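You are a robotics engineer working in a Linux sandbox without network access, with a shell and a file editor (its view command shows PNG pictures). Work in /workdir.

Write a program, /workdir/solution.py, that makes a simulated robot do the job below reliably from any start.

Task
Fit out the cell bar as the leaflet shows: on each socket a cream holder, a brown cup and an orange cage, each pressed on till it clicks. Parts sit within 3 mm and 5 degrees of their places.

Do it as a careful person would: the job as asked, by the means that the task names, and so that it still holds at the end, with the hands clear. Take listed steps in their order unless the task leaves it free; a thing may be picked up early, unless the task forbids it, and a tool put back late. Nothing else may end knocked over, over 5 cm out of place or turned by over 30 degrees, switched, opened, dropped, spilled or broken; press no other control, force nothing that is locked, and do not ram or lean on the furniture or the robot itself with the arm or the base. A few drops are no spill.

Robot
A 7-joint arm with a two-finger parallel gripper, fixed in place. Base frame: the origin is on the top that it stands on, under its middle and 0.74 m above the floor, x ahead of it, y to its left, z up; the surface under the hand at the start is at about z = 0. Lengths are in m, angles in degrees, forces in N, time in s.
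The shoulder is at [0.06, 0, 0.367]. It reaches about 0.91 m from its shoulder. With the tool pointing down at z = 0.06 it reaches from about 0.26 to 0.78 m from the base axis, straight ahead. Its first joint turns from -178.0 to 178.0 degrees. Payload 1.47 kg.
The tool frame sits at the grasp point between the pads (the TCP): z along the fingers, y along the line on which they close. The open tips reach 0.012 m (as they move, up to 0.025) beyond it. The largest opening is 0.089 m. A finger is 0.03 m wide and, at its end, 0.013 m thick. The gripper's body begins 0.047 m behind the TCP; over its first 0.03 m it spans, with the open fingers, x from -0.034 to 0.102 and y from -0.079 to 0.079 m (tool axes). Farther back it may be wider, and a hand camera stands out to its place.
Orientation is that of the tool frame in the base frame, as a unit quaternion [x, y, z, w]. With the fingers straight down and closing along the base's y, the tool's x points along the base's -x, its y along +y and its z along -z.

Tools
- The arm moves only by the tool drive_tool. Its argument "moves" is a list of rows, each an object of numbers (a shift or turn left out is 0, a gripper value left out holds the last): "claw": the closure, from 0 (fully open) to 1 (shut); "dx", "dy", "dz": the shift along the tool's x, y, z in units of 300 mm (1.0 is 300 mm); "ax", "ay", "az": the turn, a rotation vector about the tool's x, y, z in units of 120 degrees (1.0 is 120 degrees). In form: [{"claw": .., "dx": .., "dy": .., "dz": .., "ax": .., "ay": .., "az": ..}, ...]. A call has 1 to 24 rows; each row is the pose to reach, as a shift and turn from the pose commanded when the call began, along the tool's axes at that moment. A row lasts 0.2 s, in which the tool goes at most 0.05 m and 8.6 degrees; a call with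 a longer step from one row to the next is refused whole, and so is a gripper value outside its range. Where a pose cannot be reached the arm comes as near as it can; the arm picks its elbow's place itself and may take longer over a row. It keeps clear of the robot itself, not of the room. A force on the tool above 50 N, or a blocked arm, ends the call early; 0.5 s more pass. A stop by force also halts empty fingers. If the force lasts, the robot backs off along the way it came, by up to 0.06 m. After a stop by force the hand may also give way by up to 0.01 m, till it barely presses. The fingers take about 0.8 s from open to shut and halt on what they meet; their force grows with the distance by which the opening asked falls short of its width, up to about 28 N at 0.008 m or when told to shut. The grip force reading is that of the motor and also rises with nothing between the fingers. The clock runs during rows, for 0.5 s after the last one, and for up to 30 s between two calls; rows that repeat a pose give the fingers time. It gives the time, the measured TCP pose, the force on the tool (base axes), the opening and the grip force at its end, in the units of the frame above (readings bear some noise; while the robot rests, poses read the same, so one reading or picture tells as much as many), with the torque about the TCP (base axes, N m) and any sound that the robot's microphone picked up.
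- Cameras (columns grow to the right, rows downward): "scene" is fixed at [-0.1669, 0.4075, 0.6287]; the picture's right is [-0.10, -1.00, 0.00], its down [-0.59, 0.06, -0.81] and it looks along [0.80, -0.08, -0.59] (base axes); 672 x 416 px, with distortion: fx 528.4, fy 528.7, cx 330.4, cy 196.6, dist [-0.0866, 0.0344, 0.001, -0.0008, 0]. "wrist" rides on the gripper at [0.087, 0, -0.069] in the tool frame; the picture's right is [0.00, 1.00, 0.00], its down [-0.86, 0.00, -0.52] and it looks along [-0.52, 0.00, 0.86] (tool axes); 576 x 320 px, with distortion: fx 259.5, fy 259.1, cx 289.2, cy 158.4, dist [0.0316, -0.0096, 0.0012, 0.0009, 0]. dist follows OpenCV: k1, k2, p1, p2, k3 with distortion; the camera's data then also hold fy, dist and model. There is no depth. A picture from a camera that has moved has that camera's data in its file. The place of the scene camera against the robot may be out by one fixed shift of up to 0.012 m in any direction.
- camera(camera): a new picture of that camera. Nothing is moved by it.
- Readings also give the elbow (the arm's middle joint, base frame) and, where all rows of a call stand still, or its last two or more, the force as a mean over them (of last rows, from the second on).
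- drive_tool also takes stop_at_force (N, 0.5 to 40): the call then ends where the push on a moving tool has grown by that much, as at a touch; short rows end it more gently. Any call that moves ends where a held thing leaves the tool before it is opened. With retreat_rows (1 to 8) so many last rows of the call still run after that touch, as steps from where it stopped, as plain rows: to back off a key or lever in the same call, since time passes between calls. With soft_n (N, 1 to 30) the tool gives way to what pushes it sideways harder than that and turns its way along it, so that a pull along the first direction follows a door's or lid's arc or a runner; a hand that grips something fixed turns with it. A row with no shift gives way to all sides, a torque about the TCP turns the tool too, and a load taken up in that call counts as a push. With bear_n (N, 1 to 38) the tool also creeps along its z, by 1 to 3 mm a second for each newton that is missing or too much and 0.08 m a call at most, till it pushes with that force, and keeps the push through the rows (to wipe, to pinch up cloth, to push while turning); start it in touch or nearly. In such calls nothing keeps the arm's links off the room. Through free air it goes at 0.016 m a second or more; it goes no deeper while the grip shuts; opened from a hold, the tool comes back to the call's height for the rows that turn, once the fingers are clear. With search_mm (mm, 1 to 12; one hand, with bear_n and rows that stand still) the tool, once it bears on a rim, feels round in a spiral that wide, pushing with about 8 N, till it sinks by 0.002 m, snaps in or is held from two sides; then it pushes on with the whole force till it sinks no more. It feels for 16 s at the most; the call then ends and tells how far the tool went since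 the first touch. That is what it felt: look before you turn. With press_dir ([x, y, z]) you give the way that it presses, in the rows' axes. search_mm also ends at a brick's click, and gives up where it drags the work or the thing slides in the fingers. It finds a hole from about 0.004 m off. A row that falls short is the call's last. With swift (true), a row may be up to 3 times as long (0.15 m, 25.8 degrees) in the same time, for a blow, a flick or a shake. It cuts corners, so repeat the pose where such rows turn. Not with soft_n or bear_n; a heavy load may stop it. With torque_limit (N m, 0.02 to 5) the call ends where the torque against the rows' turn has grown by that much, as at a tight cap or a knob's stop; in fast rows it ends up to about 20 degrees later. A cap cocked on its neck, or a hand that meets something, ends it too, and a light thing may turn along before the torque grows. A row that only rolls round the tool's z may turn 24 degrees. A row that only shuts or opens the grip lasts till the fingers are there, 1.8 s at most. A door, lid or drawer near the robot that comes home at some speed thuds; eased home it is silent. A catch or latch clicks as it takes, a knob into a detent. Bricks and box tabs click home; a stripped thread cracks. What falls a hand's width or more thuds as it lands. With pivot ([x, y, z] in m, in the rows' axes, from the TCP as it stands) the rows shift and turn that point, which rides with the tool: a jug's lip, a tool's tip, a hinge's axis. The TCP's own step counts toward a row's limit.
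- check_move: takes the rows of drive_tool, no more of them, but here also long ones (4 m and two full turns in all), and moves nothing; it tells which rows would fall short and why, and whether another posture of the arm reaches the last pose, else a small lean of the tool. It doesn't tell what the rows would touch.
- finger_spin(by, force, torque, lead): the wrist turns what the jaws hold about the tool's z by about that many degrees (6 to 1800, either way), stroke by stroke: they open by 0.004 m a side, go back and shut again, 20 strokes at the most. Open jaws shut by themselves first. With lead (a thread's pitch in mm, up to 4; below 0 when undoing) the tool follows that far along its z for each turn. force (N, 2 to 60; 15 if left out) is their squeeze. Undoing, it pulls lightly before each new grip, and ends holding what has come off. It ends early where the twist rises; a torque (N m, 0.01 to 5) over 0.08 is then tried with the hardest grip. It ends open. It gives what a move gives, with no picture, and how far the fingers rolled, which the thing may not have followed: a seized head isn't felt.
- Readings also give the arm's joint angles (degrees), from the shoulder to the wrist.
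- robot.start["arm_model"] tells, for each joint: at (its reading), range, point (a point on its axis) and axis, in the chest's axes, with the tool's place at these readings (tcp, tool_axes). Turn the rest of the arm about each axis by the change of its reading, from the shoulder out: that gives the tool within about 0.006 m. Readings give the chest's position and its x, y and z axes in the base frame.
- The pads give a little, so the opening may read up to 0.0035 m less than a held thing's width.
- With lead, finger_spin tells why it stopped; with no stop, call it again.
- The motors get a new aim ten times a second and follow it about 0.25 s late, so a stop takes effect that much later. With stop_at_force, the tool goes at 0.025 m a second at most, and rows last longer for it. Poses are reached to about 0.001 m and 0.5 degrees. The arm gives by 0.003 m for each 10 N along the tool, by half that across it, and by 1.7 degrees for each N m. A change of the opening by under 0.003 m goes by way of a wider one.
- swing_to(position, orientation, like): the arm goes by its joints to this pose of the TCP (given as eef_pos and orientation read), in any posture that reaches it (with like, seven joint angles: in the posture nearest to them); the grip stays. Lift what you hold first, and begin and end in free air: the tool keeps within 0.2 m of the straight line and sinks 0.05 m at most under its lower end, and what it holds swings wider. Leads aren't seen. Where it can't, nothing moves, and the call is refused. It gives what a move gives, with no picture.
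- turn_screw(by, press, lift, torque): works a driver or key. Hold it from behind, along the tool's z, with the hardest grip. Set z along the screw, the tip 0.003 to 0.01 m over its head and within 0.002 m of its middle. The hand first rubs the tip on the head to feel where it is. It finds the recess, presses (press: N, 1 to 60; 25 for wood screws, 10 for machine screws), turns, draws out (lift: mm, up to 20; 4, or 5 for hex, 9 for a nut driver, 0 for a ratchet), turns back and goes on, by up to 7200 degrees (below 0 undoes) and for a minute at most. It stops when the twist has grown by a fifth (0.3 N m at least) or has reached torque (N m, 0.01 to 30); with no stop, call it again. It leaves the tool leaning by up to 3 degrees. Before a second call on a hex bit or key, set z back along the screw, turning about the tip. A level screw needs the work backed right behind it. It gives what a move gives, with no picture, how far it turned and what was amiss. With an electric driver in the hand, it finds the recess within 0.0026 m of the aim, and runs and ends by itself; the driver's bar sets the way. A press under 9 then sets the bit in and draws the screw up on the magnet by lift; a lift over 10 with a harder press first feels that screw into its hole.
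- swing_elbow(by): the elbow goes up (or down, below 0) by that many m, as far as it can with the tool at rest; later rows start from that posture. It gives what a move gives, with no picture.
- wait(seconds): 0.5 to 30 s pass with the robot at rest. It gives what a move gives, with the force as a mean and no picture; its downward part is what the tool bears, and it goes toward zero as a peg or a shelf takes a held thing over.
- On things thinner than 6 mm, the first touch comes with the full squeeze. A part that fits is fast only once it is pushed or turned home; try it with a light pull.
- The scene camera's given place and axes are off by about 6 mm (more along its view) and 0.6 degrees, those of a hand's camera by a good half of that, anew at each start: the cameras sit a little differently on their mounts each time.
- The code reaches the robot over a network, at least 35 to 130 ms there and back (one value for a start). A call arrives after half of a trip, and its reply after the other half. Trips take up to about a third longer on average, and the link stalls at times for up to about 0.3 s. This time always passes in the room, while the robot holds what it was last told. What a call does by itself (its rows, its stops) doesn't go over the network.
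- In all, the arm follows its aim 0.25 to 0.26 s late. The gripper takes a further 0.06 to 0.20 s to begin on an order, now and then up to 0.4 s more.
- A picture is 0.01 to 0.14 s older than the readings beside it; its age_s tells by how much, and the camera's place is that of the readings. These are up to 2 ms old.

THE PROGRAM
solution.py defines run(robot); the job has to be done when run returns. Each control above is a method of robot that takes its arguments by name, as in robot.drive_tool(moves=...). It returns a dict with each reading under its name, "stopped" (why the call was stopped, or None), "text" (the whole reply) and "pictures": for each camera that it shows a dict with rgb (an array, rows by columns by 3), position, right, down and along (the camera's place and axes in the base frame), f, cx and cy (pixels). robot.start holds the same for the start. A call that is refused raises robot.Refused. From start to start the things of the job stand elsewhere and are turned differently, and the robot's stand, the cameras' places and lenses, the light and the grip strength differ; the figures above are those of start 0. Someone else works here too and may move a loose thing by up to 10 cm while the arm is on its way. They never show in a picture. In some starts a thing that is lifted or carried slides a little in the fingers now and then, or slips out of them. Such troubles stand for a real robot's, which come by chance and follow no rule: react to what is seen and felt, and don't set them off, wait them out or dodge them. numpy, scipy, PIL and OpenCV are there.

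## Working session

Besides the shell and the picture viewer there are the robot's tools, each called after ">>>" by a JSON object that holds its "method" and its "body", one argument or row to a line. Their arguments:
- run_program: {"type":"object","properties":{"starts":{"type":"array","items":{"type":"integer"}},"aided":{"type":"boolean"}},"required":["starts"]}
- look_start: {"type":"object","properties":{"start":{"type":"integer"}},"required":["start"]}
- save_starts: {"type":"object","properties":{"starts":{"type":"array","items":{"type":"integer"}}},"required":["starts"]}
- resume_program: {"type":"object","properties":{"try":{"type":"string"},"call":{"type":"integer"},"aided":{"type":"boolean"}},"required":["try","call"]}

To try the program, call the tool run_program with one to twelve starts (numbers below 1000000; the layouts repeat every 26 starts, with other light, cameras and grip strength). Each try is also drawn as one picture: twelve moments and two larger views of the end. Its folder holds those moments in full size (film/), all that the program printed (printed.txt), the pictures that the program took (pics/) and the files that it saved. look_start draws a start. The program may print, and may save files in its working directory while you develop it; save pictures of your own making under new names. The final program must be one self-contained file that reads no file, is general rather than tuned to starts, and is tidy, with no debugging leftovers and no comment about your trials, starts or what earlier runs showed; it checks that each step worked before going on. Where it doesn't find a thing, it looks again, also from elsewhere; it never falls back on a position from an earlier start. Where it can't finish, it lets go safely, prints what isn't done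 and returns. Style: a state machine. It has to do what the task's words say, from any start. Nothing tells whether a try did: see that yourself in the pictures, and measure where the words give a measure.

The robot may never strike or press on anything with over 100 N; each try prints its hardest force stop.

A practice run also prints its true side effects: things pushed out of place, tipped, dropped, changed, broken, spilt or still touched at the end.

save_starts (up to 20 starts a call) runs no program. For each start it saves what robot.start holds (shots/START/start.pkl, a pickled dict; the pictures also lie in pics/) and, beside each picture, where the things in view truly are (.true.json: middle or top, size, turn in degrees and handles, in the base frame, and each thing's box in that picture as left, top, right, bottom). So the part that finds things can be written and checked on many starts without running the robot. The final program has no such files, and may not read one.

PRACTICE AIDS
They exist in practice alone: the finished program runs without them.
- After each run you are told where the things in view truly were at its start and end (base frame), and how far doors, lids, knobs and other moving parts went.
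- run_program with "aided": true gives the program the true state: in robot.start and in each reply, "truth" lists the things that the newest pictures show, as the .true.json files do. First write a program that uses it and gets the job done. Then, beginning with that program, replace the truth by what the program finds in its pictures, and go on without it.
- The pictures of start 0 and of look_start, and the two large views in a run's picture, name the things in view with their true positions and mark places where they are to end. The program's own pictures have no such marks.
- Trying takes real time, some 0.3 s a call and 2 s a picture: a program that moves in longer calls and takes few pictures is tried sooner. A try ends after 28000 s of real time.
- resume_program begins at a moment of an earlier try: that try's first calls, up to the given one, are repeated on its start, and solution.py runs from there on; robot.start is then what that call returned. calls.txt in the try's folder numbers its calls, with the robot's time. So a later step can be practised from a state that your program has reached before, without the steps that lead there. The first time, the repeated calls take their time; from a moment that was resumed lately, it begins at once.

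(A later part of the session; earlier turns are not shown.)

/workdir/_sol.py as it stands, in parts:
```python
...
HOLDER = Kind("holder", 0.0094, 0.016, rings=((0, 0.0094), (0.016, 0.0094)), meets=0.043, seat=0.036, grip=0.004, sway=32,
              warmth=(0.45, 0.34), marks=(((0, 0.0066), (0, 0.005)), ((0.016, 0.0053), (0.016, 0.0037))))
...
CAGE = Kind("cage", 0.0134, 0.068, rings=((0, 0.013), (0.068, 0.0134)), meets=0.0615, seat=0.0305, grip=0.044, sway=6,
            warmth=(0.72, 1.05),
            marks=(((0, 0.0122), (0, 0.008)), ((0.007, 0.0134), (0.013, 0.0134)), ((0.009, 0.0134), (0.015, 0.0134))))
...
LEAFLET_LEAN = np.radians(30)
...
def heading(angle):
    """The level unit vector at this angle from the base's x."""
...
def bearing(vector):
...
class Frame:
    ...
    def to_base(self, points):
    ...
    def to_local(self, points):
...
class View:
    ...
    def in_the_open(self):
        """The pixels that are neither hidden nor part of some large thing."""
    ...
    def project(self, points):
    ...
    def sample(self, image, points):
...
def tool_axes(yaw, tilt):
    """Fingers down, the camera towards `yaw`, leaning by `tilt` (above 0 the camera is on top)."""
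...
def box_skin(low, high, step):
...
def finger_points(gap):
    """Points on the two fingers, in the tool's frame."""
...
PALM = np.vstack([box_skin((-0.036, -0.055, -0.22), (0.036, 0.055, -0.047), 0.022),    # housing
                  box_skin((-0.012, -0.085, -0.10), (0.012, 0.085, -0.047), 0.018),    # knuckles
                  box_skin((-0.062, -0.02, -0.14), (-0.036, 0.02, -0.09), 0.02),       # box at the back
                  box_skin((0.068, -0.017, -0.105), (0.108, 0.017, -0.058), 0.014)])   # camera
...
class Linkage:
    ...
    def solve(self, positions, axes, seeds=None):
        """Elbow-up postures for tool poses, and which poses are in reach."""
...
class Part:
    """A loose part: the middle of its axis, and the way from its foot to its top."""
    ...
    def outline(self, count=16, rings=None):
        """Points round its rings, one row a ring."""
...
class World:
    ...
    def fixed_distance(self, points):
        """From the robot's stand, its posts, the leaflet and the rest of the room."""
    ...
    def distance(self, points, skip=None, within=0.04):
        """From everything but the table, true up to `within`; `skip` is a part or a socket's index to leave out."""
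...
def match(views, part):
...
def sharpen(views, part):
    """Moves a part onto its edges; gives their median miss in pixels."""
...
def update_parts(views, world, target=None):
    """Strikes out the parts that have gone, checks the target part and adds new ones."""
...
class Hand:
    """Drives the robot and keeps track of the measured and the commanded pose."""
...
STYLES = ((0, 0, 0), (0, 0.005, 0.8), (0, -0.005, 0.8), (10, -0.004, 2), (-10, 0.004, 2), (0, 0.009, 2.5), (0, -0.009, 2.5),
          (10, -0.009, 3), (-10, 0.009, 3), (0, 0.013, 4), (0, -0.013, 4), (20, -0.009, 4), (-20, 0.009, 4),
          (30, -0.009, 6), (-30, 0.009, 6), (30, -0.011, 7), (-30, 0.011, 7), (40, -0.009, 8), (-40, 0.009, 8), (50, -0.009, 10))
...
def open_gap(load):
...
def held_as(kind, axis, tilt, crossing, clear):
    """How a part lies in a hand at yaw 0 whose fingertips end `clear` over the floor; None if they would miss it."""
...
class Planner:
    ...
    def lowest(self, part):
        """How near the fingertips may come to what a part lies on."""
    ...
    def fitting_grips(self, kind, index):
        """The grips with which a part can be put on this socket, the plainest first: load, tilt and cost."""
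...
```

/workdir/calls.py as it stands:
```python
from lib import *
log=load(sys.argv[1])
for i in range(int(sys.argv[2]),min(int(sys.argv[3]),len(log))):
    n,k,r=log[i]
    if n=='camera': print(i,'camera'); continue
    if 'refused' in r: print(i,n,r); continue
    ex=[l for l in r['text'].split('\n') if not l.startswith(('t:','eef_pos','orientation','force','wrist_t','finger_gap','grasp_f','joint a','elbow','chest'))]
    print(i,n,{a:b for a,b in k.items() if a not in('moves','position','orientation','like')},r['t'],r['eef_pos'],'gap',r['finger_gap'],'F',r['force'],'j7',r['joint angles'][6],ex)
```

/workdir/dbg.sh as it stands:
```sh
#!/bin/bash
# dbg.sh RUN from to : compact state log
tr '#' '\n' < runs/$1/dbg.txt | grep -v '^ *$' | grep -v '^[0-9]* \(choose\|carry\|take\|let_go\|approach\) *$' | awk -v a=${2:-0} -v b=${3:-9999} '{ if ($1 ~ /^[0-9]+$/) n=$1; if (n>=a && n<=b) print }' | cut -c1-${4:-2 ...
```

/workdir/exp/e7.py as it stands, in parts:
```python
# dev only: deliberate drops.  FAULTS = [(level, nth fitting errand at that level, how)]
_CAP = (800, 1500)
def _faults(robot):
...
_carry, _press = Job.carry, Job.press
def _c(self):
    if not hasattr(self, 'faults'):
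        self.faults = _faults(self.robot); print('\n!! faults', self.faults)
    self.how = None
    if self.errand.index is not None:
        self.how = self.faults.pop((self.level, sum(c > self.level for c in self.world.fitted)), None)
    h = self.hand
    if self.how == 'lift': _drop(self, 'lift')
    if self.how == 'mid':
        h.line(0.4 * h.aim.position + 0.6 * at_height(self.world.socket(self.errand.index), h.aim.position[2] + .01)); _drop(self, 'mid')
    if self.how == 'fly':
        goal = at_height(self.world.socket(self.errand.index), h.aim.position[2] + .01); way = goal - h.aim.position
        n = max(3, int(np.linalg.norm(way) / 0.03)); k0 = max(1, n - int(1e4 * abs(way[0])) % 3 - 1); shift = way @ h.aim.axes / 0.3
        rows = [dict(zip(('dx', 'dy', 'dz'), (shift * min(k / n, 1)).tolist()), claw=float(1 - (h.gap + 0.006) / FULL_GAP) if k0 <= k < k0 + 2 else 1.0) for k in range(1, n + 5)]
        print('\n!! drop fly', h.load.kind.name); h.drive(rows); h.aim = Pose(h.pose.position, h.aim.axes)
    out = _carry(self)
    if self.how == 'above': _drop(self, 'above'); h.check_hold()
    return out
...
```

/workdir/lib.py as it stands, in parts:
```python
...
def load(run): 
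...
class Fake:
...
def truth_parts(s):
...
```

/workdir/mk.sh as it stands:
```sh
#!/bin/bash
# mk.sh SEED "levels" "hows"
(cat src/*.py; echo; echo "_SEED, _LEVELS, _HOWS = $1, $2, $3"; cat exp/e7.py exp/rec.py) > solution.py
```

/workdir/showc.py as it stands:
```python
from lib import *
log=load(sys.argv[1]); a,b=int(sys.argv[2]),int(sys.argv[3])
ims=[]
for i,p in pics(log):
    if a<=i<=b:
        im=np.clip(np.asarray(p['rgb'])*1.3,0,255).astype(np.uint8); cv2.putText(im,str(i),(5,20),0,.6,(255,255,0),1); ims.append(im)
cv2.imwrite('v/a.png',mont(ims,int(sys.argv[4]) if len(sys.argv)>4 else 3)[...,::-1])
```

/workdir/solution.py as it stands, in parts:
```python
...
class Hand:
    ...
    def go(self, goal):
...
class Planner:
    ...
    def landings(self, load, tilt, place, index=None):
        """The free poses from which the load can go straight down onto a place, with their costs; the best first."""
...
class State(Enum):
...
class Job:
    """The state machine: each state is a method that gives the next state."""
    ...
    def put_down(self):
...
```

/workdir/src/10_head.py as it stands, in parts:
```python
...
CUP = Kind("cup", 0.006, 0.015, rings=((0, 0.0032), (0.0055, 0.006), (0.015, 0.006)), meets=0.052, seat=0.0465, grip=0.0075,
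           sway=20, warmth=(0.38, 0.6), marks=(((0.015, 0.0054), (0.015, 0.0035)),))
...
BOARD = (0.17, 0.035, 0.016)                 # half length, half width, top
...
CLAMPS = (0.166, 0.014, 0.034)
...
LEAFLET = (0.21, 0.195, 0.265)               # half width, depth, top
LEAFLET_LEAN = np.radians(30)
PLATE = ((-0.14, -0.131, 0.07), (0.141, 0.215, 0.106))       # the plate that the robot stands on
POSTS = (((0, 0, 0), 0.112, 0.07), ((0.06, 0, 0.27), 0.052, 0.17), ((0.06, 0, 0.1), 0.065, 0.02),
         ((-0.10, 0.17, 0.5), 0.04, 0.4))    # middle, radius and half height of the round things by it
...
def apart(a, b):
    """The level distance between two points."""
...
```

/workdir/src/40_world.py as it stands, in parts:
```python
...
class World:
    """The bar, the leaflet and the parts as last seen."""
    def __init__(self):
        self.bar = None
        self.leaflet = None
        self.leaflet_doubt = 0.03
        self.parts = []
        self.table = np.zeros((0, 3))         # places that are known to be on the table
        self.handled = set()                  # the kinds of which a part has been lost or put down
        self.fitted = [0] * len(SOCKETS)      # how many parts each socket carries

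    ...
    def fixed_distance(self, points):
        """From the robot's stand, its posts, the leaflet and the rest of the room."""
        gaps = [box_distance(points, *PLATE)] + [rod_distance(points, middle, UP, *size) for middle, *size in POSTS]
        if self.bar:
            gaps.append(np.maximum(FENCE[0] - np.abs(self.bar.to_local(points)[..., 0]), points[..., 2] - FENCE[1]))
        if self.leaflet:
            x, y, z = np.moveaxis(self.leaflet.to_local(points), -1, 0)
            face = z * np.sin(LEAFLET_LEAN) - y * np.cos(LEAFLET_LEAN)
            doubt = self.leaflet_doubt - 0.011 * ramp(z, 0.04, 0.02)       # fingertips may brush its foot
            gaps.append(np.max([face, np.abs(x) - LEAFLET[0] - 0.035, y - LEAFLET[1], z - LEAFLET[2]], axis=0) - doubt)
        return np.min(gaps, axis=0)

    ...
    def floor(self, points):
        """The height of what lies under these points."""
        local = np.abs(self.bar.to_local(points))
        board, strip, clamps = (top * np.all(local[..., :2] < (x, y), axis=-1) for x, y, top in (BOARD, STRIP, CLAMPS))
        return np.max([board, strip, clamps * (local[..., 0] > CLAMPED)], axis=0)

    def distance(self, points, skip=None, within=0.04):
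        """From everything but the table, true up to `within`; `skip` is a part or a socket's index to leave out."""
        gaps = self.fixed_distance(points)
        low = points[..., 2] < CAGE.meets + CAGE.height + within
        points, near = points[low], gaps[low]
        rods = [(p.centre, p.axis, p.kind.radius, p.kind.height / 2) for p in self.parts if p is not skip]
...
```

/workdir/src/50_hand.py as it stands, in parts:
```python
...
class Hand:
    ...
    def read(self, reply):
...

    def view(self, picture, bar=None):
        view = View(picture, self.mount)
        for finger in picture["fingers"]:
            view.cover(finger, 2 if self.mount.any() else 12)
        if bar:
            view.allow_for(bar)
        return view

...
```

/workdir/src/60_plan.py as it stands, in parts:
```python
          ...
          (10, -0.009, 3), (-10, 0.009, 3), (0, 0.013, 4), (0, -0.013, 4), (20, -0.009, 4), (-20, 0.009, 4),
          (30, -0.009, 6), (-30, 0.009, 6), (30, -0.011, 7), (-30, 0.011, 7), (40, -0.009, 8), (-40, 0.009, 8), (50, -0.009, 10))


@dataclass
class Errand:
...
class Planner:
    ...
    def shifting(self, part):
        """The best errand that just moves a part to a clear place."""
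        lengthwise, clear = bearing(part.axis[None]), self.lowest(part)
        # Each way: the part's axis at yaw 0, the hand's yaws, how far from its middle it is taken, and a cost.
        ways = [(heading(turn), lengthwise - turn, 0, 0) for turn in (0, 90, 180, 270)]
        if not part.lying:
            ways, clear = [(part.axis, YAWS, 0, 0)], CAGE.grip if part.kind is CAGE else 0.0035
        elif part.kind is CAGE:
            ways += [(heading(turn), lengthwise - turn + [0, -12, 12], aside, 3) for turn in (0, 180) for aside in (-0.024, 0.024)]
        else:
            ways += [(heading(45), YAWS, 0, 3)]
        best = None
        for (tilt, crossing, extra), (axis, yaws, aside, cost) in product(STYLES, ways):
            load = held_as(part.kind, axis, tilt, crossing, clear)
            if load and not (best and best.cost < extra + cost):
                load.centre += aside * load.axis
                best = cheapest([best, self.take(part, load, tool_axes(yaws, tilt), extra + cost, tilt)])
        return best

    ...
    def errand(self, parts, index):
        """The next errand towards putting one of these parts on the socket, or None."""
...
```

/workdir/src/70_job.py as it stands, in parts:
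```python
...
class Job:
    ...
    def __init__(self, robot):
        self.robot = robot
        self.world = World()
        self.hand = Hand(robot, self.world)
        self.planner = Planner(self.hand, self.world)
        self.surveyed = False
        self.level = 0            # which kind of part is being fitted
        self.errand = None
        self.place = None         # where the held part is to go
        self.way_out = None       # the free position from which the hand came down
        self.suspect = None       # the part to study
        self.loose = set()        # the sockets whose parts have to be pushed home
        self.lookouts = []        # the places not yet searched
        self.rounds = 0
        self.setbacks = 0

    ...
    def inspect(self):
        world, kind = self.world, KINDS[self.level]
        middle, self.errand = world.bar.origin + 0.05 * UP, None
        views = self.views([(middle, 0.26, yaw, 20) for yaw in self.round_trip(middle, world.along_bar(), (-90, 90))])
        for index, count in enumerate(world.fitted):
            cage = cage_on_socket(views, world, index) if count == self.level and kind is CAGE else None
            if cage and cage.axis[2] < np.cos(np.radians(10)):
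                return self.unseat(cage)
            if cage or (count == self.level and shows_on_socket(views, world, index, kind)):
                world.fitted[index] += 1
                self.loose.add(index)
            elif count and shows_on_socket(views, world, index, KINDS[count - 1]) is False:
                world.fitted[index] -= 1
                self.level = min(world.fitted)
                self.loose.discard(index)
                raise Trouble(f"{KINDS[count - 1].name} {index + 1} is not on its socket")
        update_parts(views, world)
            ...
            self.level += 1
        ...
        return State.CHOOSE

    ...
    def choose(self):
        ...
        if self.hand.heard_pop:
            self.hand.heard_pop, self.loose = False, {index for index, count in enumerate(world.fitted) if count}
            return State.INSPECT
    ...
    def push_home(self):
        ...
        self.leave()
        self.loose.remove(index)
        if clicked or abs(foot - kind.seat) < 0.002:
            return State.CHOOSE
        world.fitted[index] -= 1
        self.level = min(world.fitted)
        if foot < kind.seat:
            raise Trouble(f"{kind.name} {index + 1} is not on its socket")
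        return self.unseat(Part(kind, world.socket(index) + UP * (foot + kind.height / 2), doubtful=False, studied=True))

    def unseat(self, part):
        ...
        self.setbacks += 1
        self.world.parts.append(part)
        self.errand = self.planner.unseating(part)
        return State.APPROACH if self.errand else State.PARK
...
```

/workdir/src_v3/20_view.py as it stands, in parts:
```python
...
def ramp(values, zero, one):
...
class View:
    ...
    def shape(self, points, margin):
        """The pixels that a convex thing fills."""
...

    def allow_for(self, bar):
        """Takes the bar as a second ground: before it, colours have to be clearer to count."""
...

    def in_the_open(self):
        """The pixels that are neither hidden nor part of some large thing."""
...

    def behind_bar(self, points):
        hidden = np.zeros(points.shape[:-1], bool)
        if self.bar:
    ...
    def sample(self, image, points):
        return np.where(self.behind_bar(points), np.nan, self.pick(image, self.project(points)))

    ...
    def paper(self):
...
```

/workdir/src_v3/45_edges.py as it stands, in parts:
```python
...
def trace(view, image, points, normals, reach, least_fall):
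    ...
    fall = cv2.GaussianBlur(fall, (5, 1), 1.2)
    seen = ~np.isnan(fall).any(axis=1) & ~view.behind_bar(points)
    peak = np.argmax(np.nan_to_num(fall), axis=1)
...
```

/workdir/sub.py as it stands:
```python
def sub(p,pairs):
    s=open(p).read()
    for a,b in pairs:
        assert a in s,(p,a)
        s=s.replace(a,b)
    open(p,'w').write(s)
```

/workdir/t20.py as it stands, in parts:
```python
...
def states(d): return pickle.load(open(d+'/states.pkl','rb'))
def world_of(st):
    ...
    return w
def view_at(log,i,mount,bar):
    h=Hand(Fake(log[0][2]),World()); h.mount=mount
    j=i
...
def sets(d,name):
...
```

```bash
cd /workdir; python calls.py 031_start3 143 150 | cut -c1-200; python calls.py 031_start3 184 190 | cut -c1-200;  python calls.py 031_start3 257 263 | cut -c1-200; python t35.py | grep '^03'; ./dbg.sh 031_start2 250 300 | cut -c1-150
```

```text
143 swing_to {} 260.6 [0.1001, -0.4898, 0.1165] gap 0.0247 F [-0.1, 0.0, 0.2] j7 124.1 []
144 camera
145 drive_tool {'stop_at_force': 6} 265.5 [0.0961, -0.4914, 0.0356] gap 0.0247 F [0.1, -0.1, -0.6] j7 123.6 ["joints allow a turn about the tool's z of: [90.0, -340.0]"]
146 drive_tool {} 266.4 [0.0978, -0.4899, 0.032] gap 0.0247 F [0.2, 0.7, 0.3] j7 123.8 ["joints allow a turn about the tool's z of: [90.0, -340.0]"]
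147 drive_tool {} 267.6 [0.0978, -0.4899, 0.0319] gap 0.0121 F [0.4, -1.3, 0.0] j7 123.8 ['mean force: [-0.05, -0.15, -0.08]', "joints allow a turn about the tool's z of: [90.0, -340.0]"]
148 drive_tool {} 269.3 [0.0978, -0.4912, 0.1163] gap 0.0004 F [-0.6, -0.4, -0.1] j7 123.2 ["joints allow a turn about the tool's z of: [90.0, -340.0]"]
149 wait {'seconds': 2} 271.9 [0.0978, -0.4912, 0.116] gap 0.0004 F [-0.1, 0.1, -0.1] j7 123.2 ['mean force: [0.1, 0.1, -0.14]']
184 drive_tool {'stop_at_force': 6} 330.0 [0.2628, -0.7095, 0.0397] gap 0.025 F [0.6, -0.3, -0.6] j7 41.8 ["joints allow a turn about the tool's z of: [150.0, -230.0]"]
185 drive_tool {} 331.0 [0.2618, -0.7122, 0.0329] gap 0.025 F [-0.6, 0.2, 0.4] j7 41.6 ["joints allow a turn about the tool's z of: [140.0, -230.0]"]
186 drive_tool {} 331.9 [0.2619, -0.712, 0.0342] gap 0.025 F [0.5, -0.3, -0.2] j7 41.6 ["joints allow a turn about the tool's z of: [140.0, -230.0]"]
187 drive_tool {} 333.1 [0.2619, -0.712, 0.0342] gap 0.0118 F [0.8, -0.6, -0.2] j7 41.1 ['mean force: [0.01, -0.06, 0.13]', "joints allow a turn about the tool's z of: [140.0, -230.0]"]
188 drive_tool {} 334.9 [0.2673, -0.6985, 0.1194] gap 0.0 F [-0.2, 0.2, 0.2] j7 41.3 ["joints allow a turn about the tool's z of: [150.0, -230.0]"]
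189 wait {'seconds': 2} 337.5 [0.2673, -0.6985, 0.1193] gap 0.0 F [0.0, -0.3, -0.1] j7 41.3 ['mean force: [-0.2, 0.11, 0.09]']
257 drive_tool {'stop_at_force': 6} 443.4 [0.1219, -0.4451, 0.0354] gap 0.0252 F [0.4, -0.2, 1.1] j7 96.9 ["joints allow a turn about the tool's z of: [120.0, -320.0]"]
258 drive_tool {} 444.3 [0.1211, -0.4444, 0.0322] gap 0.0252 F [-0.3, -0.5, -0.2] j7 96.8 ["joints allow a turn about the tool's z of: [120.0, -320.0]"]
259 drive_tool {} 445.2 [0.1226, -0.4443, 0.0322] gap 0.0252 F [1.2, 0.5, -0.3] j7 97.0 ["joints allow a turn about the tool's z of: [120.0, -320.0]"]
260 drive_tool {} 446.8 [0.1226, -0.4443, 0.0321] gap 0.0119 F [-0.7, 0.7, -0.1] j7 97.0 ['mean force: [0.17, -0.04, -0.09]', "joints allow a turn about the tool's z of: [120.0, -320.0]"]
261 drive_tool {} 448.5 [0.1225, -0.4457, 0.1166] gap 0.0 F [0.4, -0.2, 0.1] j7 96.8 ["joints allow a turn about the tool's z of: [120.0, -320.0]"]
262 wait {'seconds': 2} 451.1 [0.1226, -0.4457, 0.1164] gap 0.0 F [-0.5, 0.8, -0.8] j7 96.8 ['mean force: [-0.18, 0.01, 0.08]']
030_start18 dev 113 swing_to carry gap 0.0240->0.0192 [ 0.52  -0.086  0.11 ] [ 0.517 -0.148  0.11 ] dt 1.2 None 
031_start13 dev 240 drive_tool take gap 0.0121->0.0000 [ 0.5   -0.086  0.032] [ 0.5   -0.086  0.115] dt 1.7 None 
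031_start24 dev 282 drive_tool put_down gap 0.0121->0.0002 [0.512 0.199 0.112] [0.512 0.2   0.04 ] dt 4.1 None stopped in row 3: the held thi
031_start3 dev 148 drive_tool take gap 0.0121->0.0004 [ 0.098 -0.49   0.032] [ 0.098 -0.491  0.116] dt 1.7 None 
031_start3 dev 188 drive_tool take gap 0.0118->0.0000 [ 0.262 -0.712  0.034] [ 0.267 -0.698  0.119] dt 1.8 None 
031_start3 dev 261 drive_tool take gap 0.0119->0.0000 [ 0.123 -0.444  0.032] [ 0.122 -0.446  0.117] dt 1.7 None 
031_start3 dev 475 drive_tool put_down gap 0.0123->0.0000 [ 0.115 -0.541  0.112] [ 0.115 -0.541  0.041] dt 3.6 None 
255 recover  
258 inspect  
263 push_home  
270 inspect  
  cage(0.566,0.073,0.034 up) -> 0 tilt -20/-20 x 0.013 cost 5.5  
284 press miss [-1.6 -0.7  0.1]  
  cage(0.387,0.069,0.034 up) -> 1 tilt -10/-10 x 0.006 cost 2.1  
298 press miss [-0.6 -1.  -0.1]  
  cage(0.289,-0.187,0.034 up) -> 2 tilt 0/0 x 0.000 cost 0.0  
```

```bash
cd /workdir; python showc.py 031_start16 345 353 2
```

```text
(no output)
```

View /workdir/v/a.png

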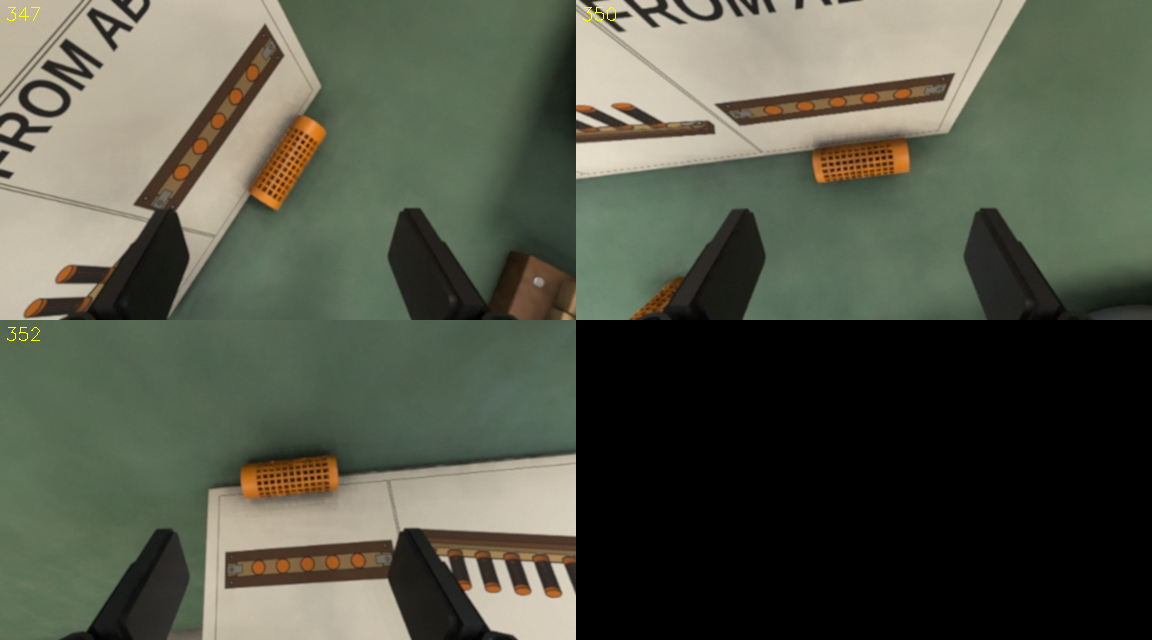

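```bash
cd /workdir; cat > t37.py <<'E'
from t20 import *
d='runs/031_start16'
truth=Part(CAGE,np.array([0.192,-0.286,0.0134]),heading(176.))
for name in ('search','study'):
  for st,w,V in sets(d,name):
    if st[0]<297 or not V: continue
    m=match(V,truth)
    if np.isnan(m): continue
    px=[v.project(truth.centre).round().astype(int) for v in V]
    op=[bool(v.in_the_open()[p[1],p[0]]) if 0<=p[0]<576 and 0<=p[1]<320 else None for v,p in zip(V,px)]
    t=Part(CAGE,truth.centre.copy(),truth.axis.copy()); s=sharpen(V,t)
    print(name,st[0],'match %.2f'%m,op,'sharpen %.2f'%s,t.centre,'%.2f'%match(V,t),w.fixed_distance(truth.centre[None]),w.leaflet.to_local(truth.centre))
print(w.leaflet)
log=load('runs/031_start2')
for i in range(248,270):
    n,k,r=log[i]
    if 'eef_pos' in r: print(i,n,{a:b for a,b in k.items() if a!='moves' and a!='like' and a!='orientation'},r['eef_pos'],r.get('heard'),r['force'])
for d in ('runs/019_start19','runs/029_start5'):
    log=load(d); S=states(d)
    for st in S:
        if st[1]=='push_home': print(d,[(i,log[i][2].get('heard')) for i in range(st[0]-16,st[0]+8) if log[i][2].get('heard')],st[0])
E
python t37.py | cut -c1-200
```

```text
search 309 match 0.74 [False, False] sharpen 0.52 [ 0.1918 -0.2864  0.0134] 0.74 [0.023] [ 0.1402 -0.0154  0.0134]
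search 317 match 0.72 [False, False] sharpen 0.56 [ 0.1925 -0.2864  0.0134] 0.72 [0.023] [ 0.1402 -0.0154  0.0134]
study 345 match 0.67 [False, False, False] sharpen 0.39 [ 0.1927 -0.2864  0.0134] 0.67 [0.023] [ 0.1402 -0.0154  0.0134]
Frame(origin=array([ 0.3308, -0.3111,  0.    ]), angle=176.0)
248 swing_to {'position': [0.4387951868592797, -0.023721912059319478, 0.12050041625866245]} [0.4386, -0.0221, 0.1207] None [-0.3, -0.5, -0.6]
249 drive_tool {'stop_at_force': 6} [0.4408, -0.0254, 0.1047] None [0.3, -0.2, -0.1]
250 drive_tool {} [0.4414, -0.0246, 0.1001] None [-0.2, 0.2, -1.0]
251 drive_tool {} [0.441, -0.0235, 0.1009] None [-0.2, -0.4, 0.7]
252 drive_tool {} [0.441, -0.0235, 0.1008] None [0.9, 0.1, 0.0]
253 drive_tool {} [0.4399, -0.0239, 0.152] None [0.4, -0.6, 0.0]
254 drive_tool {} [0.4398, -0.0241, 0.152] None [-1.2, 0.2, -1.0]
255 wait {'seconds': 2} [0.4398, -0.0241, 0.152] None [0.6, 0.4, -0.4]
256 drive_tool {} [0.4394, -0.0239, 0.1534] None [0.0, -0.1, 1.0]
257 drive_tool {} [0.4395, -0.0253, 0.1219] None [0.1, -0.9, 1.0]
258 swing_to {'position': [0.34124532658713846, -0.01659270763302663, 0.20986864599075633]} [0.3416, -0.0164, 0.2097] None [0.5, 0.5, -0.3]
259 drive_tool {} [0.3416, -0.0165, 0.2095] None [-0.3, 0.5, -0.2]
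261 swing_to {'position': [0.33842716329346023, -0.03140507732795232, 0.20986864599075633]} [0.3386, -0.0311, 0.21] None [0.0, -0.2, 0.2]
263 drive_tool {} [0.3385, -0.0312, 0.2099] None [-0.1, -0.3, 0.2]
264 swing_to {'position': [0.4398362013024182, -0.023905470992951993, 0.12275863986500216]} [0.4398, -0.0241, 0.1226] None [0.4, 0.7, -0.3]
265 drive_tool {'stop_at_force': 6} [0.4386, -0.0246, 0.1] None [0.9, 1.4, -0.9]
266 drive_tool {} [0.4412, -0.024, 0.0947] None [0.1, 0.4, -0.1]
267 drive_tool {} [0.44, -0.0234, 0.0944] None [1.0, -1.1, 0.0]
268 drive_tool {'bear_n': 10, 'press_dir': [-0.00212748514859404, 0.003933048202335036, 0.9999900024194145]} [0.4439, -0.0242, 0.0857] None [0.6, -1.6, 10.5]
269 drive_tool {} [0.4341, -0.0242, 0.1175] None [-0.3, 0.9, -0.5]
runs/019_start19 [(265, 'snap')] 260
runs/029_start5 [(472, 'snap')] 467
```

```bash
cd /workdir; cat > t38.py <<'E'
from t20 import *
d='runs/031_start2'; log=load(d); S=states(d); st=[s for s in S if s[1]=='choose' and s[0]==472][0]; w=world_of(st); h=Hand(Fake(log[0][2]),w); P=Planner(h,w)
p=w.parts[0]; print(w.fitted,len(w.parts),p.centre,p.axis,w.bar.to_local(p.centre), 'socket free',any(P.fitting_grips(CAGE,4)))
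for turn in (90,270):
  for tilt,cr,ex in STYLES:
    load_=held_as(CAGE,heading(turn),tilt,cr,P.lowest(p))
    if not load_: print(turn,tilt,cr,None); continue
    axes=tool_axes(bearing(p.axis[None])-turn,tilt); ends=p.centre-axes@load_.centre
    body=np.vstack([PALM,finger_points(open_gap(load_))]); pts=ends[:,None]+body@axes.transpose(0,2,1); D=w.distance(pts,p)[0]
    print(turn,tilt,cr,'room %.4f'%D.min(),body[D.argmin()].round(3),pts[0,D.argmin()].round(3),h.linkage.solve(ends,axes)[1])
E
python t38.py | cut -c1-200
```

```text
[3, 3, 3, 3, 2] 1 [ 0.3826 -0.0558  0.0294] [ 0.994  -0.1092  0.    ] [ 0.0427 -0.0319  0.0294] socket free True
90 0 0 room -0.0054 [-0.036 -0.011 -0.047] [ 0.397 -0.021  0.084] [ True]
90 0 0.005 room -0.0076 [-0.02   0.04  -0.031] [ 0.345 -0.027  0.069] [ True]
90 0 -0.005 room -0.0060 [-0.036 -0.011 -0.047] [ 0.397 -0.026  0.084] [ True]
90 10 -0.004 room -0.0080 [-0.02   0.04  -0.045] [ 0.345 -0.025  0.081] [ True]
90 -10 0.004 room -0.0049 [-0.036 -0.011 -0.047] [ 0.397 -0.029  0.092] [ True]
90 0 0.009 room -0.0107 [-0.016  0.047  0.015] [ 0.339 -0.026  0.023] [ True]
90 0 -0.009 room -0.0043 [-0.036  0.055 -0.047] [ 0.331 -0.023  0.084] [ True]
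90 10 -0.009 room -0.0060 [-0.02   0.04  -0.045] [ 0.345 -0.03   0.081] [ True]
90 -10 0.009 room -0.0097 [-0.016  0.047  0.015] [ 0.338 -0.027  0.028] [ True]
90 0 0.013 room -0.0116 [-0.016  0.047  0.015] [ 0.339 -0.022  0.023] [ True]
90 0 -0.013 room -0.0035 [-0.036  0.055 -0.047] [ 0.33  -0.027  0.084] [ True]
90 20 -0.009 room -0.0080 [-0.012  0.051 -0.047] [ 0.335 -0.025  0.082] [ True]
90 -20 0.009 room -0.0080 [-0.016  0.047  0.015] [ 0.338 -0.029  0.033] [ True]
90 30 -0.009 room -0.0087 [-0.012  0.    -0.047] [ 0.386 -0.021  0.077] [ True]
90 -30 0.009 room -0.0056 [-0.016  0.047  0.015] [ 0.338 -0.032  0.038] [ True]
90 30 -0.011 room -0.0095 [-0.012  0.    -0.047] [ 0.386 -0.022  0.077] [ True]
90 -30 0.011 room -0.0073 [-0.016  0.047  0.015] [ 0.338 -0.03   0.038] [ True]
90 40 -0.009 room -0.0091 [-0.016  0.05  -0.013] [ 0.336 -0.025  0.043] [ True]
90 -40 0.009 room -0.0026 [-0.016  0.047  0.015] [ 0.338 -0.035  0.042] [ True]
90 50 -0.009 room -0.0092 [-0.016 -0.054 -0.023] [ 0.44  -0.026  0.046] [ True]
270 0 0 room -0.0054 [ 0.036  0.011 -0.047] [ 0.397 -0.021  0.084] [ True]
270 0 0.005 room -0.0060 [ 0.036  0.011 -0.047] [ 0.397 -0.026  0.084] [ True]
270 0 -0.005 room -0.0076 [ 0.02  -0.04  -0.031] [ 0.345 -0.027  0.069] [ True]
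270 10 -0.004 room -0.0049 [ 0.036  0.011 -0.047] [ 0.397 -0.029  0.092] [ True]
270 -10 0.004 room -0.0080 [ 0.02  -0.04  -0.045] [ 0.345 -0.025  0.081] [ True]
270 0 0.009 room -0.0043 [ 0.036 -0.055 -0.047] [ 0.331 -0.023  0.084] [ True]
270 0 -0.009 room -0.0107 [ 0.016 -0.047  0.015] [ 0.339 -0.026  0.023] [ True]
270 10 -0.009 room -0.0097 [ 0.016 -0.047  0.015] [ 0.338 -0.027  0.028] [ True]
270 -10 0.009 room -0.0060 [ 0.02  -0.04  -0.045] [ 0.345 -0.03   0.081] [ True]
270 0 0.013 room -0.0035 [ 0.036 -0.055 -0.047] [ 0.33  -0.027  0.084] [ True]
270 0 -0.013 room -0.0116 [ 0.016 -0.047  0.015] [ 0.339 -0.022  0.023] [ True]
270 20 -0.009 room -0.0080 [ 0.016 -0.047  0.015] [ 0.338 -0.029  0.033] [ True]
270 -20 0.009 room -0.0080 [ 0.012 -0.051 -0.047] [ 0.335 -0.025  0.082] [ True]
270 30 -0.009 room -0.0056 [ 0.016 -0.047  0.015] [ 0.338 -0.032  0.038] [ True]
270 -30 0.009 room -0.0087 [ 0.012  0.    -0.047] [ 0.386 -0.021  0.077] [ True]
270 30 -0.011 room -0.0073 [ 0.016 -0.047  0.015] [ 0.338 -0.03   0.038] [ True]
270 -30 0.011 room -0.0095 [ 0.012  0.    -0.047] [ 0.386 -0.022  0.077] [ True]
270 40 -0.009 room -0.0026 [ 0.016 -0.047  0.015] [ 0.338 -0.035  0.042] [ True]
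270 -40 0.009 room -0.0091 [ 0.016 -0.05  -0.013] [ 0.336 -0.025  0.043] [ True]
270 50 -0.009 room 0.0009 [ 0.016 -0.047  0.015] [ 0.337 -0.038  0.045] [ True]
```

```bash
cd /workdir; cat > t39.py <<'E'
from t20 import *
for d in sorted(glob.glob('runs/031_*')+glob.glob('runs/026_*')):
    log=load(d); S=states(d); st=next(s for s in S if s[1]=='choose'); w=world_of(st)
    V=[view_at(log,i,st[2],w.bar) for i in range(st[0]) if log[i][0]=='camera' and 'wrist' in log[i][2]['pictures']][4:]
    face=w.leaflet.to_base([[x,z*np.tan(LEAFLET_LEAN),z] for x in np.linspace(-.19,.19,30) for z in (.009,.013,.017)])[None]
    side=np.vstack([p.outline(12,[(.008,.0094)])[0] for p in w.parts if p.kind is HOLDER])
    top=np.vstack([p.outline(12,[(.016,.0078)])[0] for p in w.parts if p.kind is HOLDER])[None]
    def st_(pts): return np.array([np.nanmedian([v.sample(im(v),pts) for v in V]) for im in (lambda v:v.red,lambda v:v.blue,lambda v:v.light)]).round(2)
    print(d[5:],'paper',st_(face),'top',st_(top),'side',st_(side[None]))
E
python t39.py 2>/dev/null
```

```text
026_start60 paper [nan nan nan] top [ 0.24 -0.    0.62] side [ 0.23 -0.04 -0.04]
026_start61 paper [nan nan nan] top [0.23 0.   0.57] side [ 0.24 -0.04 -0.02]
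026_start62 paper [nan nan nan] top [ 0.24 -0.    0.73] side [ 0.23 -0.03  0.06]
026_start63 paper [nan nan nan] top [ 0.24 -0.    0.66] side [ 0.23 -0.03 -0.02]
026_start64 paper [nan nan nan] top [ 0.24 -0.    0.77] side [ 0.23 -0.03  0.13]
026_start65 paper [nan nan nan] top [0.22 0.01 0.7 ] side [ 0.21 -0.02  0.12]
026_start66 paper [nan nan nan] top [ 0.24 -0.    0.69] side [ 0.22 -0.02  0.08]
026_start67 paper [nan nan nan] top [ 0.25 -0.01  0.73] side [ 0.23 -0.03  0.14]
026_start68 paper [nan nan nan] top [ 0.24 -0.01  0.65] side [ 0.24 -0.03  0.04]
026_start69 paper [nan nan nan] top [ 0.25 -0.03  0.67] side [ 0.23 -0.05  0.05]
026_start70 paper [nan nan nan] top [ 0.24 -0.01  0.7 ] side [ 0.23 -0.04  0.06]
026_start73 paper [nan nan nan] top [ 0.24 -0.    0.67] side [ 0.22 -0.03  0.01]
031_start13 paper [nan nan nan] top [ 0.23 -0.    0.73] side [ 0.22 -0.03  0.07]
031_start16 paper [nan nan nan] top [ 0.24 -0.    0.65] side [ 0.23 -0.03  0.04]
031_start17 paper [nan nan nan] top [ 0.24 -0.01  0.66] side [ 0.23 -0.05 -0.03]
031_start2 paper [nan nan nan] top [ 0.24 -0.01  0.65] side [ 0.23 -0.04  0.01]
031_start24 paper [nan nan nan] top [0.23 0.   0.67] side [ 0.23 -0.03  0.05]
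031_start3 paper [nan nan nan] top [0.23 0.   0.69] side [ 0.22 -0.03 -0.03]
031_start7 paper [nan nan nan] top [0.23 0.   0.74] side [ 0.23 -0.05  0.04]
```

```bash
cd /workdir; sed -i "s/\[2\]\['pictures'\]\]\[4:\]/[2]['pictures']]/; s/for x in np.linspace(-.19,.19,30) for z in (.009,.013,.017)\])/for x in np.linspace(-.19,.19,30) for z in (.009,.013,.017)])/; s/w.leaflet.to_base(\[\[x,z\*np.tan(LEAFLET_LEAN),z\]/w.leaflet.to_base([[x,z*np.tan(LEAFLET_LEAN),z]/" t39.py; python t39.py 2>&1 | grep -v -i 'warn\|def st_' | head -20
```

```text
026_start60 paper [0.23 0.08 0.38] top [0.23 0.01 0.6 ] side [ 0.21 -0.03  0.11]
026_start61 paper [0.24 0.06 0.36] top [0.22 0.01 0.56] side [ 0.21 -0.01  0.15]
026_start62 paper [0.25 0.06 0.3 ] top [0.23 0.   0.66] side [ 0.21 -0.02  0.26]
026_start63 paper [0.23 0.06 0.43] top [0.22 0.01 0.62] side [ 0.21 -0.03  0.05]
026_start64 paper [0.24 0.06 0.41] top [0.23 0.   0.68] side [ 0.21 -0.02  0.2 ]
026_start65 paper [0.24 0.08 0.45] top [0.2  0.02 0.7 ] side [ 0.19 -0.01  0.31]
026_start66 paper [0.25 0.05 0.4 ] top [0.23 0.01 0.66] side [ 0.21 -0.02  0.22]
026_start67 paper [0.24 0.06 0.48] top [0.24 0.   0.65] side [ 0.22 -0.02  0.19]
026_start68 paper [0.24 0.06 0.43] top [0.23 0.   0.59] side [ 0.22 -0.03  0.16]
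026_start69 paper [0.24 0.05 0.48] top [ 0.23 -0.    0.62] side [ 0.22 -0.03  0.15]
026_start70 paper [0.23 0.08 0.5 ] top [0.23 0.   0.67] side [ 0.21 -0.03  0.23]
026_start73 paper [0.23 0.09 0.35] top [0.23 0.01 0.63] side [ 0.22 -0.03  0.12]
031_start13 paper [0.24 0.07 0.46] top [0.22 0.01 0.72] side [ 0.2  -0.02  0.21]
031_start16 paper [0.24 0.08 0.5 ] top [0.24 0.   0.57] side [ 0.22 -0.02  0.2 ]
031_start17 paper [0.23 0.07 0.44] top [0.22 0.01 0.59] side [ 0.21 -0.03  0.07]
031_start2 paper [0.24 0.07 0.43] top [0.23 0.01 0.62] side [ 0.22 -0.02  0.16]
031_start24 paper [0.24 0.06 0.38] top [0.22 0.01 0.66] side [ 0.21 -0.02  0.2 ]
031_start3 paper [0.24 0.07 0.34] top [0.22 0.02 0.64] side [ 0.21 -0.02  0.16]
031_start7 paper [0.26 0.06 0.34] top [0.22 0.01 0.71] side [ 0.21 -0.02  0.14]
```

```bash
cd /workdir; cat > /tmp/ed.py <<'E'
from sub import sub
s=open('src/20_view.py').read()
a=s.index('    def allow_for('); b=s.index('    def in_the_open(')
s=s[:a]+'''    def allow_for(self, bar, leaflet):
        """Takes the bar and the leaflet as further grounds: before them, colours have to be clearer to count."""
        self.bar, self.leaflet = bar, leaflet
        board = np.any([self.shape(bar.to_base(box_skin((-x, -y, 0), (x, y, top), 0.03)), 2) for x, y, top in (BOARD, CLAMPS)], axis=0)
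        self.add_ground(board, ramp(self.red, 0.33, 0.29) * ramp(self.blue, 0.13, 0.08) * ramp(self.blue, -0.3, -0.2))
        if leaflet:
            x, y, z = box_skin((-LEAFLET[0], -0.01, 0), (LEAFLET[0], 0, LEAFLET[2]), 0.03).T
            sheet = self.shape(leaflet.to_base(np.c_[x, y + z * np.tan(LEAFLET_LEAN), z]), 2) > 0
            white = self.blue[sheet & (self.paper() > 0.5)]
            if len(white):
                self.add_ground(sheet, ramp(self.blue - np.median(white), -0.015, -0.045))

    def add_ground(self, ground, cream):
        ruddy = ramp(self.red - 0.5 * self.blue, 0.6, 0.72)
        for kind, clear in ((HOLDER, cream), (CUP, ruddy), (CAGE, ruddy)):
            self.tints[kind] = self.tints[kind] * np.where(ground, clear, 1).astype(np.float32)
        self.plain = self.plain | ground

'''+s[b:]
open('src/20_view.py','w').write(s)
sub('src/20_view.py',[
("        self.bar = None\n","        self.bar = self.leaflet = None\n"),
("""    def behind_bar(self, points):
""","""    def hides(self, points):
        \"\"\"Which of these points lie behind the bar or the leaflet.\"\"\"
"""),
("""< (x, y), axis=-1)
        return hidden
""","""< (x, y), axis=-1)
        if self.leaflet:
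            local, eye = self.leaflet.to_local(points), self.leaflet.to_local(self.eye)
            share = local @ LEAFLET_FACE / ((local - eye) @ LEAFLET_FACE + 1e-9)
            x, _, z = np.moveaxis(local + share[..., None] * (eye - local), -1, 0)
            hidden |= (share > 0.04) & (share < 1) & (np.abs(x) < LEAFLET[0]) & (z < LEAFLET[2])
        return hidden
"""),
("np.where(self.behind_bar(points)","np.where(self.hides(points)")])
sub('src/45_edges.py',[("view.behind_bar(points)","view.hides(points)")])
sub('src/10_head.py',[("LEAFLET_LEAN = np.radians(30)\n","LEAFLET_LEAN = np.radians(30)\nLEAFLET_FACE = np.array([0, -np.cos(LEAFLET_LEAN), np.sin(LEAFLET_LEAN)])\n")])
sub('src/40_world.py',[("""            x, y, z = np.moveaxis(self.leaflet.to_local(points), -1, 0)
            face = z * np.sin(LEAFLET_LEAN) - y * np.cos(LEAFLET_LEAN)
""","""            local = self.leaflet.to_local(points)
            face, (x, y, z) = local @ LEAFLET_FACE, np.moveaxis(local, -1, 0)
""")])
sub('src/50_hand.py',[("""    def view(self, picture, bar=None):
""","""    def view(self, picture, bar=None):
"""),("view.allow_for(bar)","view.allow_for(bar, self.world.leaflet)")])
sub('src/60_plan.py',[("(50, -0.009, 10))\n","""(50, -0.009, 10))
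# For tight corners: the hand both leans and stands away from what is in the way.
ODD_STYLES = tuple((side * tilt, side * crossing, 12) for tilt in (10, 20, 30) for crossing in (0, 0.004, 0.008) for side in (1, -1))
"""),("product(STYLES, ways)","product(STYLES + ODD_STYLES, ways)")])
sub('src/70_job.py',[
("self.loose = set()        # the sockets whose parts have to be pushed home","self.loose = {}           # the sockets whose parts have to be pushed home, and whether they still have to click"),
("self.loose.add(index)","self.loose[index] = True"),
("self.loose.discard(index)","self.loose.pop(index, None)"),
("{index for index, count in enumerate(world.fitted) if count}","{index: False for index, count in enumerate(world.fitted) if count} | self.loose"),
("""        self.loose.remove(index)
        if clicked or abs(foot - kind.seat) < 0.002:
""","""        has_to_click = self.loose.pop(index)
        if clicked or (not has_to_click and abs(foot - kind.seat) < 0.0015):
"""),
("        if foot < kind.seat:\n","        if foot < kind.seat - 0.0015:\n"),
("UP * (foot + kind.height / 2), doubtful","UP * (foot + kind.height / 2 + 0.002), doubtful"),
("        self.world.parts.append(part)\n        self.errand = self.planner.unseating","        self.world.parts = [other for other in self.world.parts if apart(other.centre, part.centre) > 0.02] + [part]\n        self.errand = self.planner.unseating")])
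sub('t20.py',[("def view_at(log,i,mount,bar):\n    h=Hand(Fake(log[0][2]),World()); h.mount=mount","def view_at(log,i,mount,bar,leaflet=None):\n    h=Hand(Fake(log[0][2]),World()); h.mount=mount; h.world.leaflet=leaflet"),("view_at(log,i,st[2],w.bar) for","view_at(log,i,st[2],w.bar,w.leaflet) for")])
E
PYTHONPATH=. python /tmp/ed.py; cat > t40.py <<'E'
# survey regression + named sets
from t20 import *
from multiprocessing import Pool
def one(d):
    log=load(d); S=states(d); st=next(s for s in S if s[1]=='choose'); w=world_of(st); old=w.parts; w.parts=[]
    V=[view_at(log,i,st[2],w.bar,w.leaflet) for i in range(st[0]) if log[i][0]=='camera' and 'wrist' in log[i][2]['pictures']]
    t=time.time(); update_parts(V,w); t=time.time()-t
    T=truth_parts(int(d.split('start')[1]))
    D=lambda p,L: min([apart(p.centre,q.centre) for q in L if q.kind is p.kind],default=9)
    return d[5:],len(old),len(w.parts),'%.0fs'%t,'err %.1f'%(1000*max(D(p,T) for p in w.parts if D(p,T)<.01)),'extra',[(p.kind.name,p.centre.round(3)) for p in w.parts if D(p,T)>.01 or not p.upright],'missed',[(p.kind.name,p.centre.round(3)) for p in T if D(p,w.parts)>.01]
if __name__=='__main__':
    with Pool(2) as p:
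        for r in p.imap(one,sorted(sum([glob.glob('runs/%s_*'%a) for a in sys.argv[1:]],[]))): print(*r,flush=True)
E
python t37.py 2>&1 | head -3; python t38.py | head -1; python - <<'E'
from t20 import *
d='runs/031_start2'; log=load(d); S=states(d); st=[s for s in S if s[1]=='choose' and s[0]==472][0]; w=world_of(st); h=Hand(Fake(log[0][2]),w); P=Planner(h,w)
t=time.time(); e=P.errand(w.parts,4); print(e and (e.tilt,e.cost,e.load.centre),time.time()-t)
d='runs/029_start2'; log=load(d); S=states(d); st=[s for s in S if s[1]=='choose' and s[0]==398][0]; w=world_of(st); h=Hand(Fake(log[0][2]),w); P=Planner(h,w)
t=time.time(); e=P.errand(w.parts,4); print(e and (e.tilt,e.cost,e.load.centre),time.time()-t)
d='runs/031_start16'
for name in ('search','study'):
  for st,w,V in sets(d,name):
    if st[0]<297 or not V: continue
    if name=='study': w.parts=[p for p in w.parts if not p.doubtful]
    old=list(w.parts); update_parts(V,w); new=[p for p in w.parts if p not in old]; print(name,st[0],[(p.kind.name,p.centre.round(3),p.axis.round(2)) for p in new])
    if name=='study':
        P=Planner(Hand(Fake(load(d)[0][2]),w),w); e=P.errand(new,1); print(e and (e.tilt,e.cost,e.load.centre))
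E
python t40.py 024 026 031
```

```text
search 309 match 0.97 [True, True] sharpen 0.52 [ 0.1918 -0.2864  0.0134] 0.97 [0.023] [ 0.1402 -0.0154  0.0134]
search 317 match 0.92 [True, True] sharpen 0.56 [ 0.1925 -0.2864  0.0134] 0.94 [0.023] [ 0.1402 -0.0154  0.0134]
study 345 match 0.88 [True, True, True] sharpen 0.39 [ 0.1927 -0.2864  0.0134] 0.89 [0.023] [ 0.1402 -0.0154  0.0134]
[3, 3, 3, 3, 2] 1 [ 0.3826 -0.0558  0.0294] [ 0.994  -0.1092  0.    ] [ 0.0427 -0.0319  0.0294] socket free True
(-20, np.float64(14.297158460214629), array([-0.0088,  0.    ,  0.0163])) 0.9255595207214355
(30, np.float64(16.262123059222525), array([0.0051, 0.    , 0.0166])) 1.4944756031036377
search 297 []
search 301 []
search 305 []
search 309 [('cage', array([ 0.191, -0.286,  0.013]), array([ 1.  , -0.08,  0.  ]))]
search 313 []
search 317 [('cage', array([ 0.193, -0.286,  0.013]), array([ 1.  , -0.08,  0.  ]))]
search 321 []
search 326 []
study 345 [('cage', array([ 0.192, -0.286,  0.013]), array([ 1.  , -0.08,  0.  ]))]
(0, np.float64(1.5813582768122325), array([-0.005 ,  0.    ,  0.0066]))
024_start40 15 15 8s err 1.8 extra [] missed []
024_start41 15 15 8s err 1.7 extra [] missed []
024_start43 15 15 8s err 2.4 extra [] missed []
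024_start44 15 15 8s err 2.1 extra [] missed []
024_start45 15 15 7s err 1.8 extra [] missed []
024_start46 15 15 8s err 1.4 extra [] missed []
024_start48 15 15 7s err 1.3 extra [] missed []
024_start49 15 15 8s err 1.7 extra [] missed []
024_start50 15 15 8s err 1.9 extra [] missed []
024_start51 15 15 8s err 2.1 extra [] missed []
026_start60 15 15 7s err 1.3 extra [] missed []
026_start61 15 15 7s err 2.9 extra [] missed []
026_start62 15 15 8s err 1.5 extra [] missed []
026_start63 15 15 7s err 2.5 extra [] missed []
026_start64 15 15 8s err 1.7 extra [] missed []
026_start65 15 15 8s err 2.0 extra [] missed []
026_start66 15 15 7s err 2.0 extra [] missed []
026_start67 15 15 8s err 1.7 extra [] missed []
026_start68 15 15 6s err 2.0 extra [] missed []
026_start69 15 15 7s err 1.4 extra [] missed []
026_start70 15 15 7s err 1.7 extra [] missed []
026_start73 15 15 7s err 1.6 extra [] missed []
031_start13 15 15 8s err 1.3 extra [] missed []
031_start16 15 15 7s err 1.9 extra [] missed []
031_start17 16 15 7s err 1.6 extra [] missed []
031_start2 15 15 8s err 2.8 extra [('cup', array([ 0.322, -0.09 ,  0.008]))] missed []
031_start24 15 15 8s err 1.2 extra [] missed []
031_start3 15 15 8s err 2.2 extra [] missed []
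031_start7 15 15 7s err 2.0 extra [] missed []
```

```bash
cd /workdir; python - <<'E'
from sub import sub
sub('exp/e7.py',[("""    out = _carry(self)
""","""    if self.how == 'leaf':
        w = self.world
        for dist, u in product((.008, .011, .014, .017, .022), (0, .05, -.05, .1, -.1, .15, -.15)):
            spot = w.leaflet.to_base([u, -dist, 0]); L = self.planner.landings(h.load, self.errand.tilt, spot)
            if L and all(apart(spot, q.centre) > .04 for q in w.parts):
                print('\\n!! leaf', h.load.kind.name, dist, spot.round(3)); self.errand.index = None; self.place = spot; h.go(L[0][0]); self.way_out = L[0][0].position
                Job.put_down(self); w.parts.pop(); return State.LET_GO
    out = _carry(self)
""")])
E
./mk.sh 7 "(0,0,1,2)" "('leaf','leaf','off')"; sed -i 's/_CAP = (800, 1500)/_CAP = (1000, 1800)/' exp/e7.py solution.py
```

```text
(no output)
```

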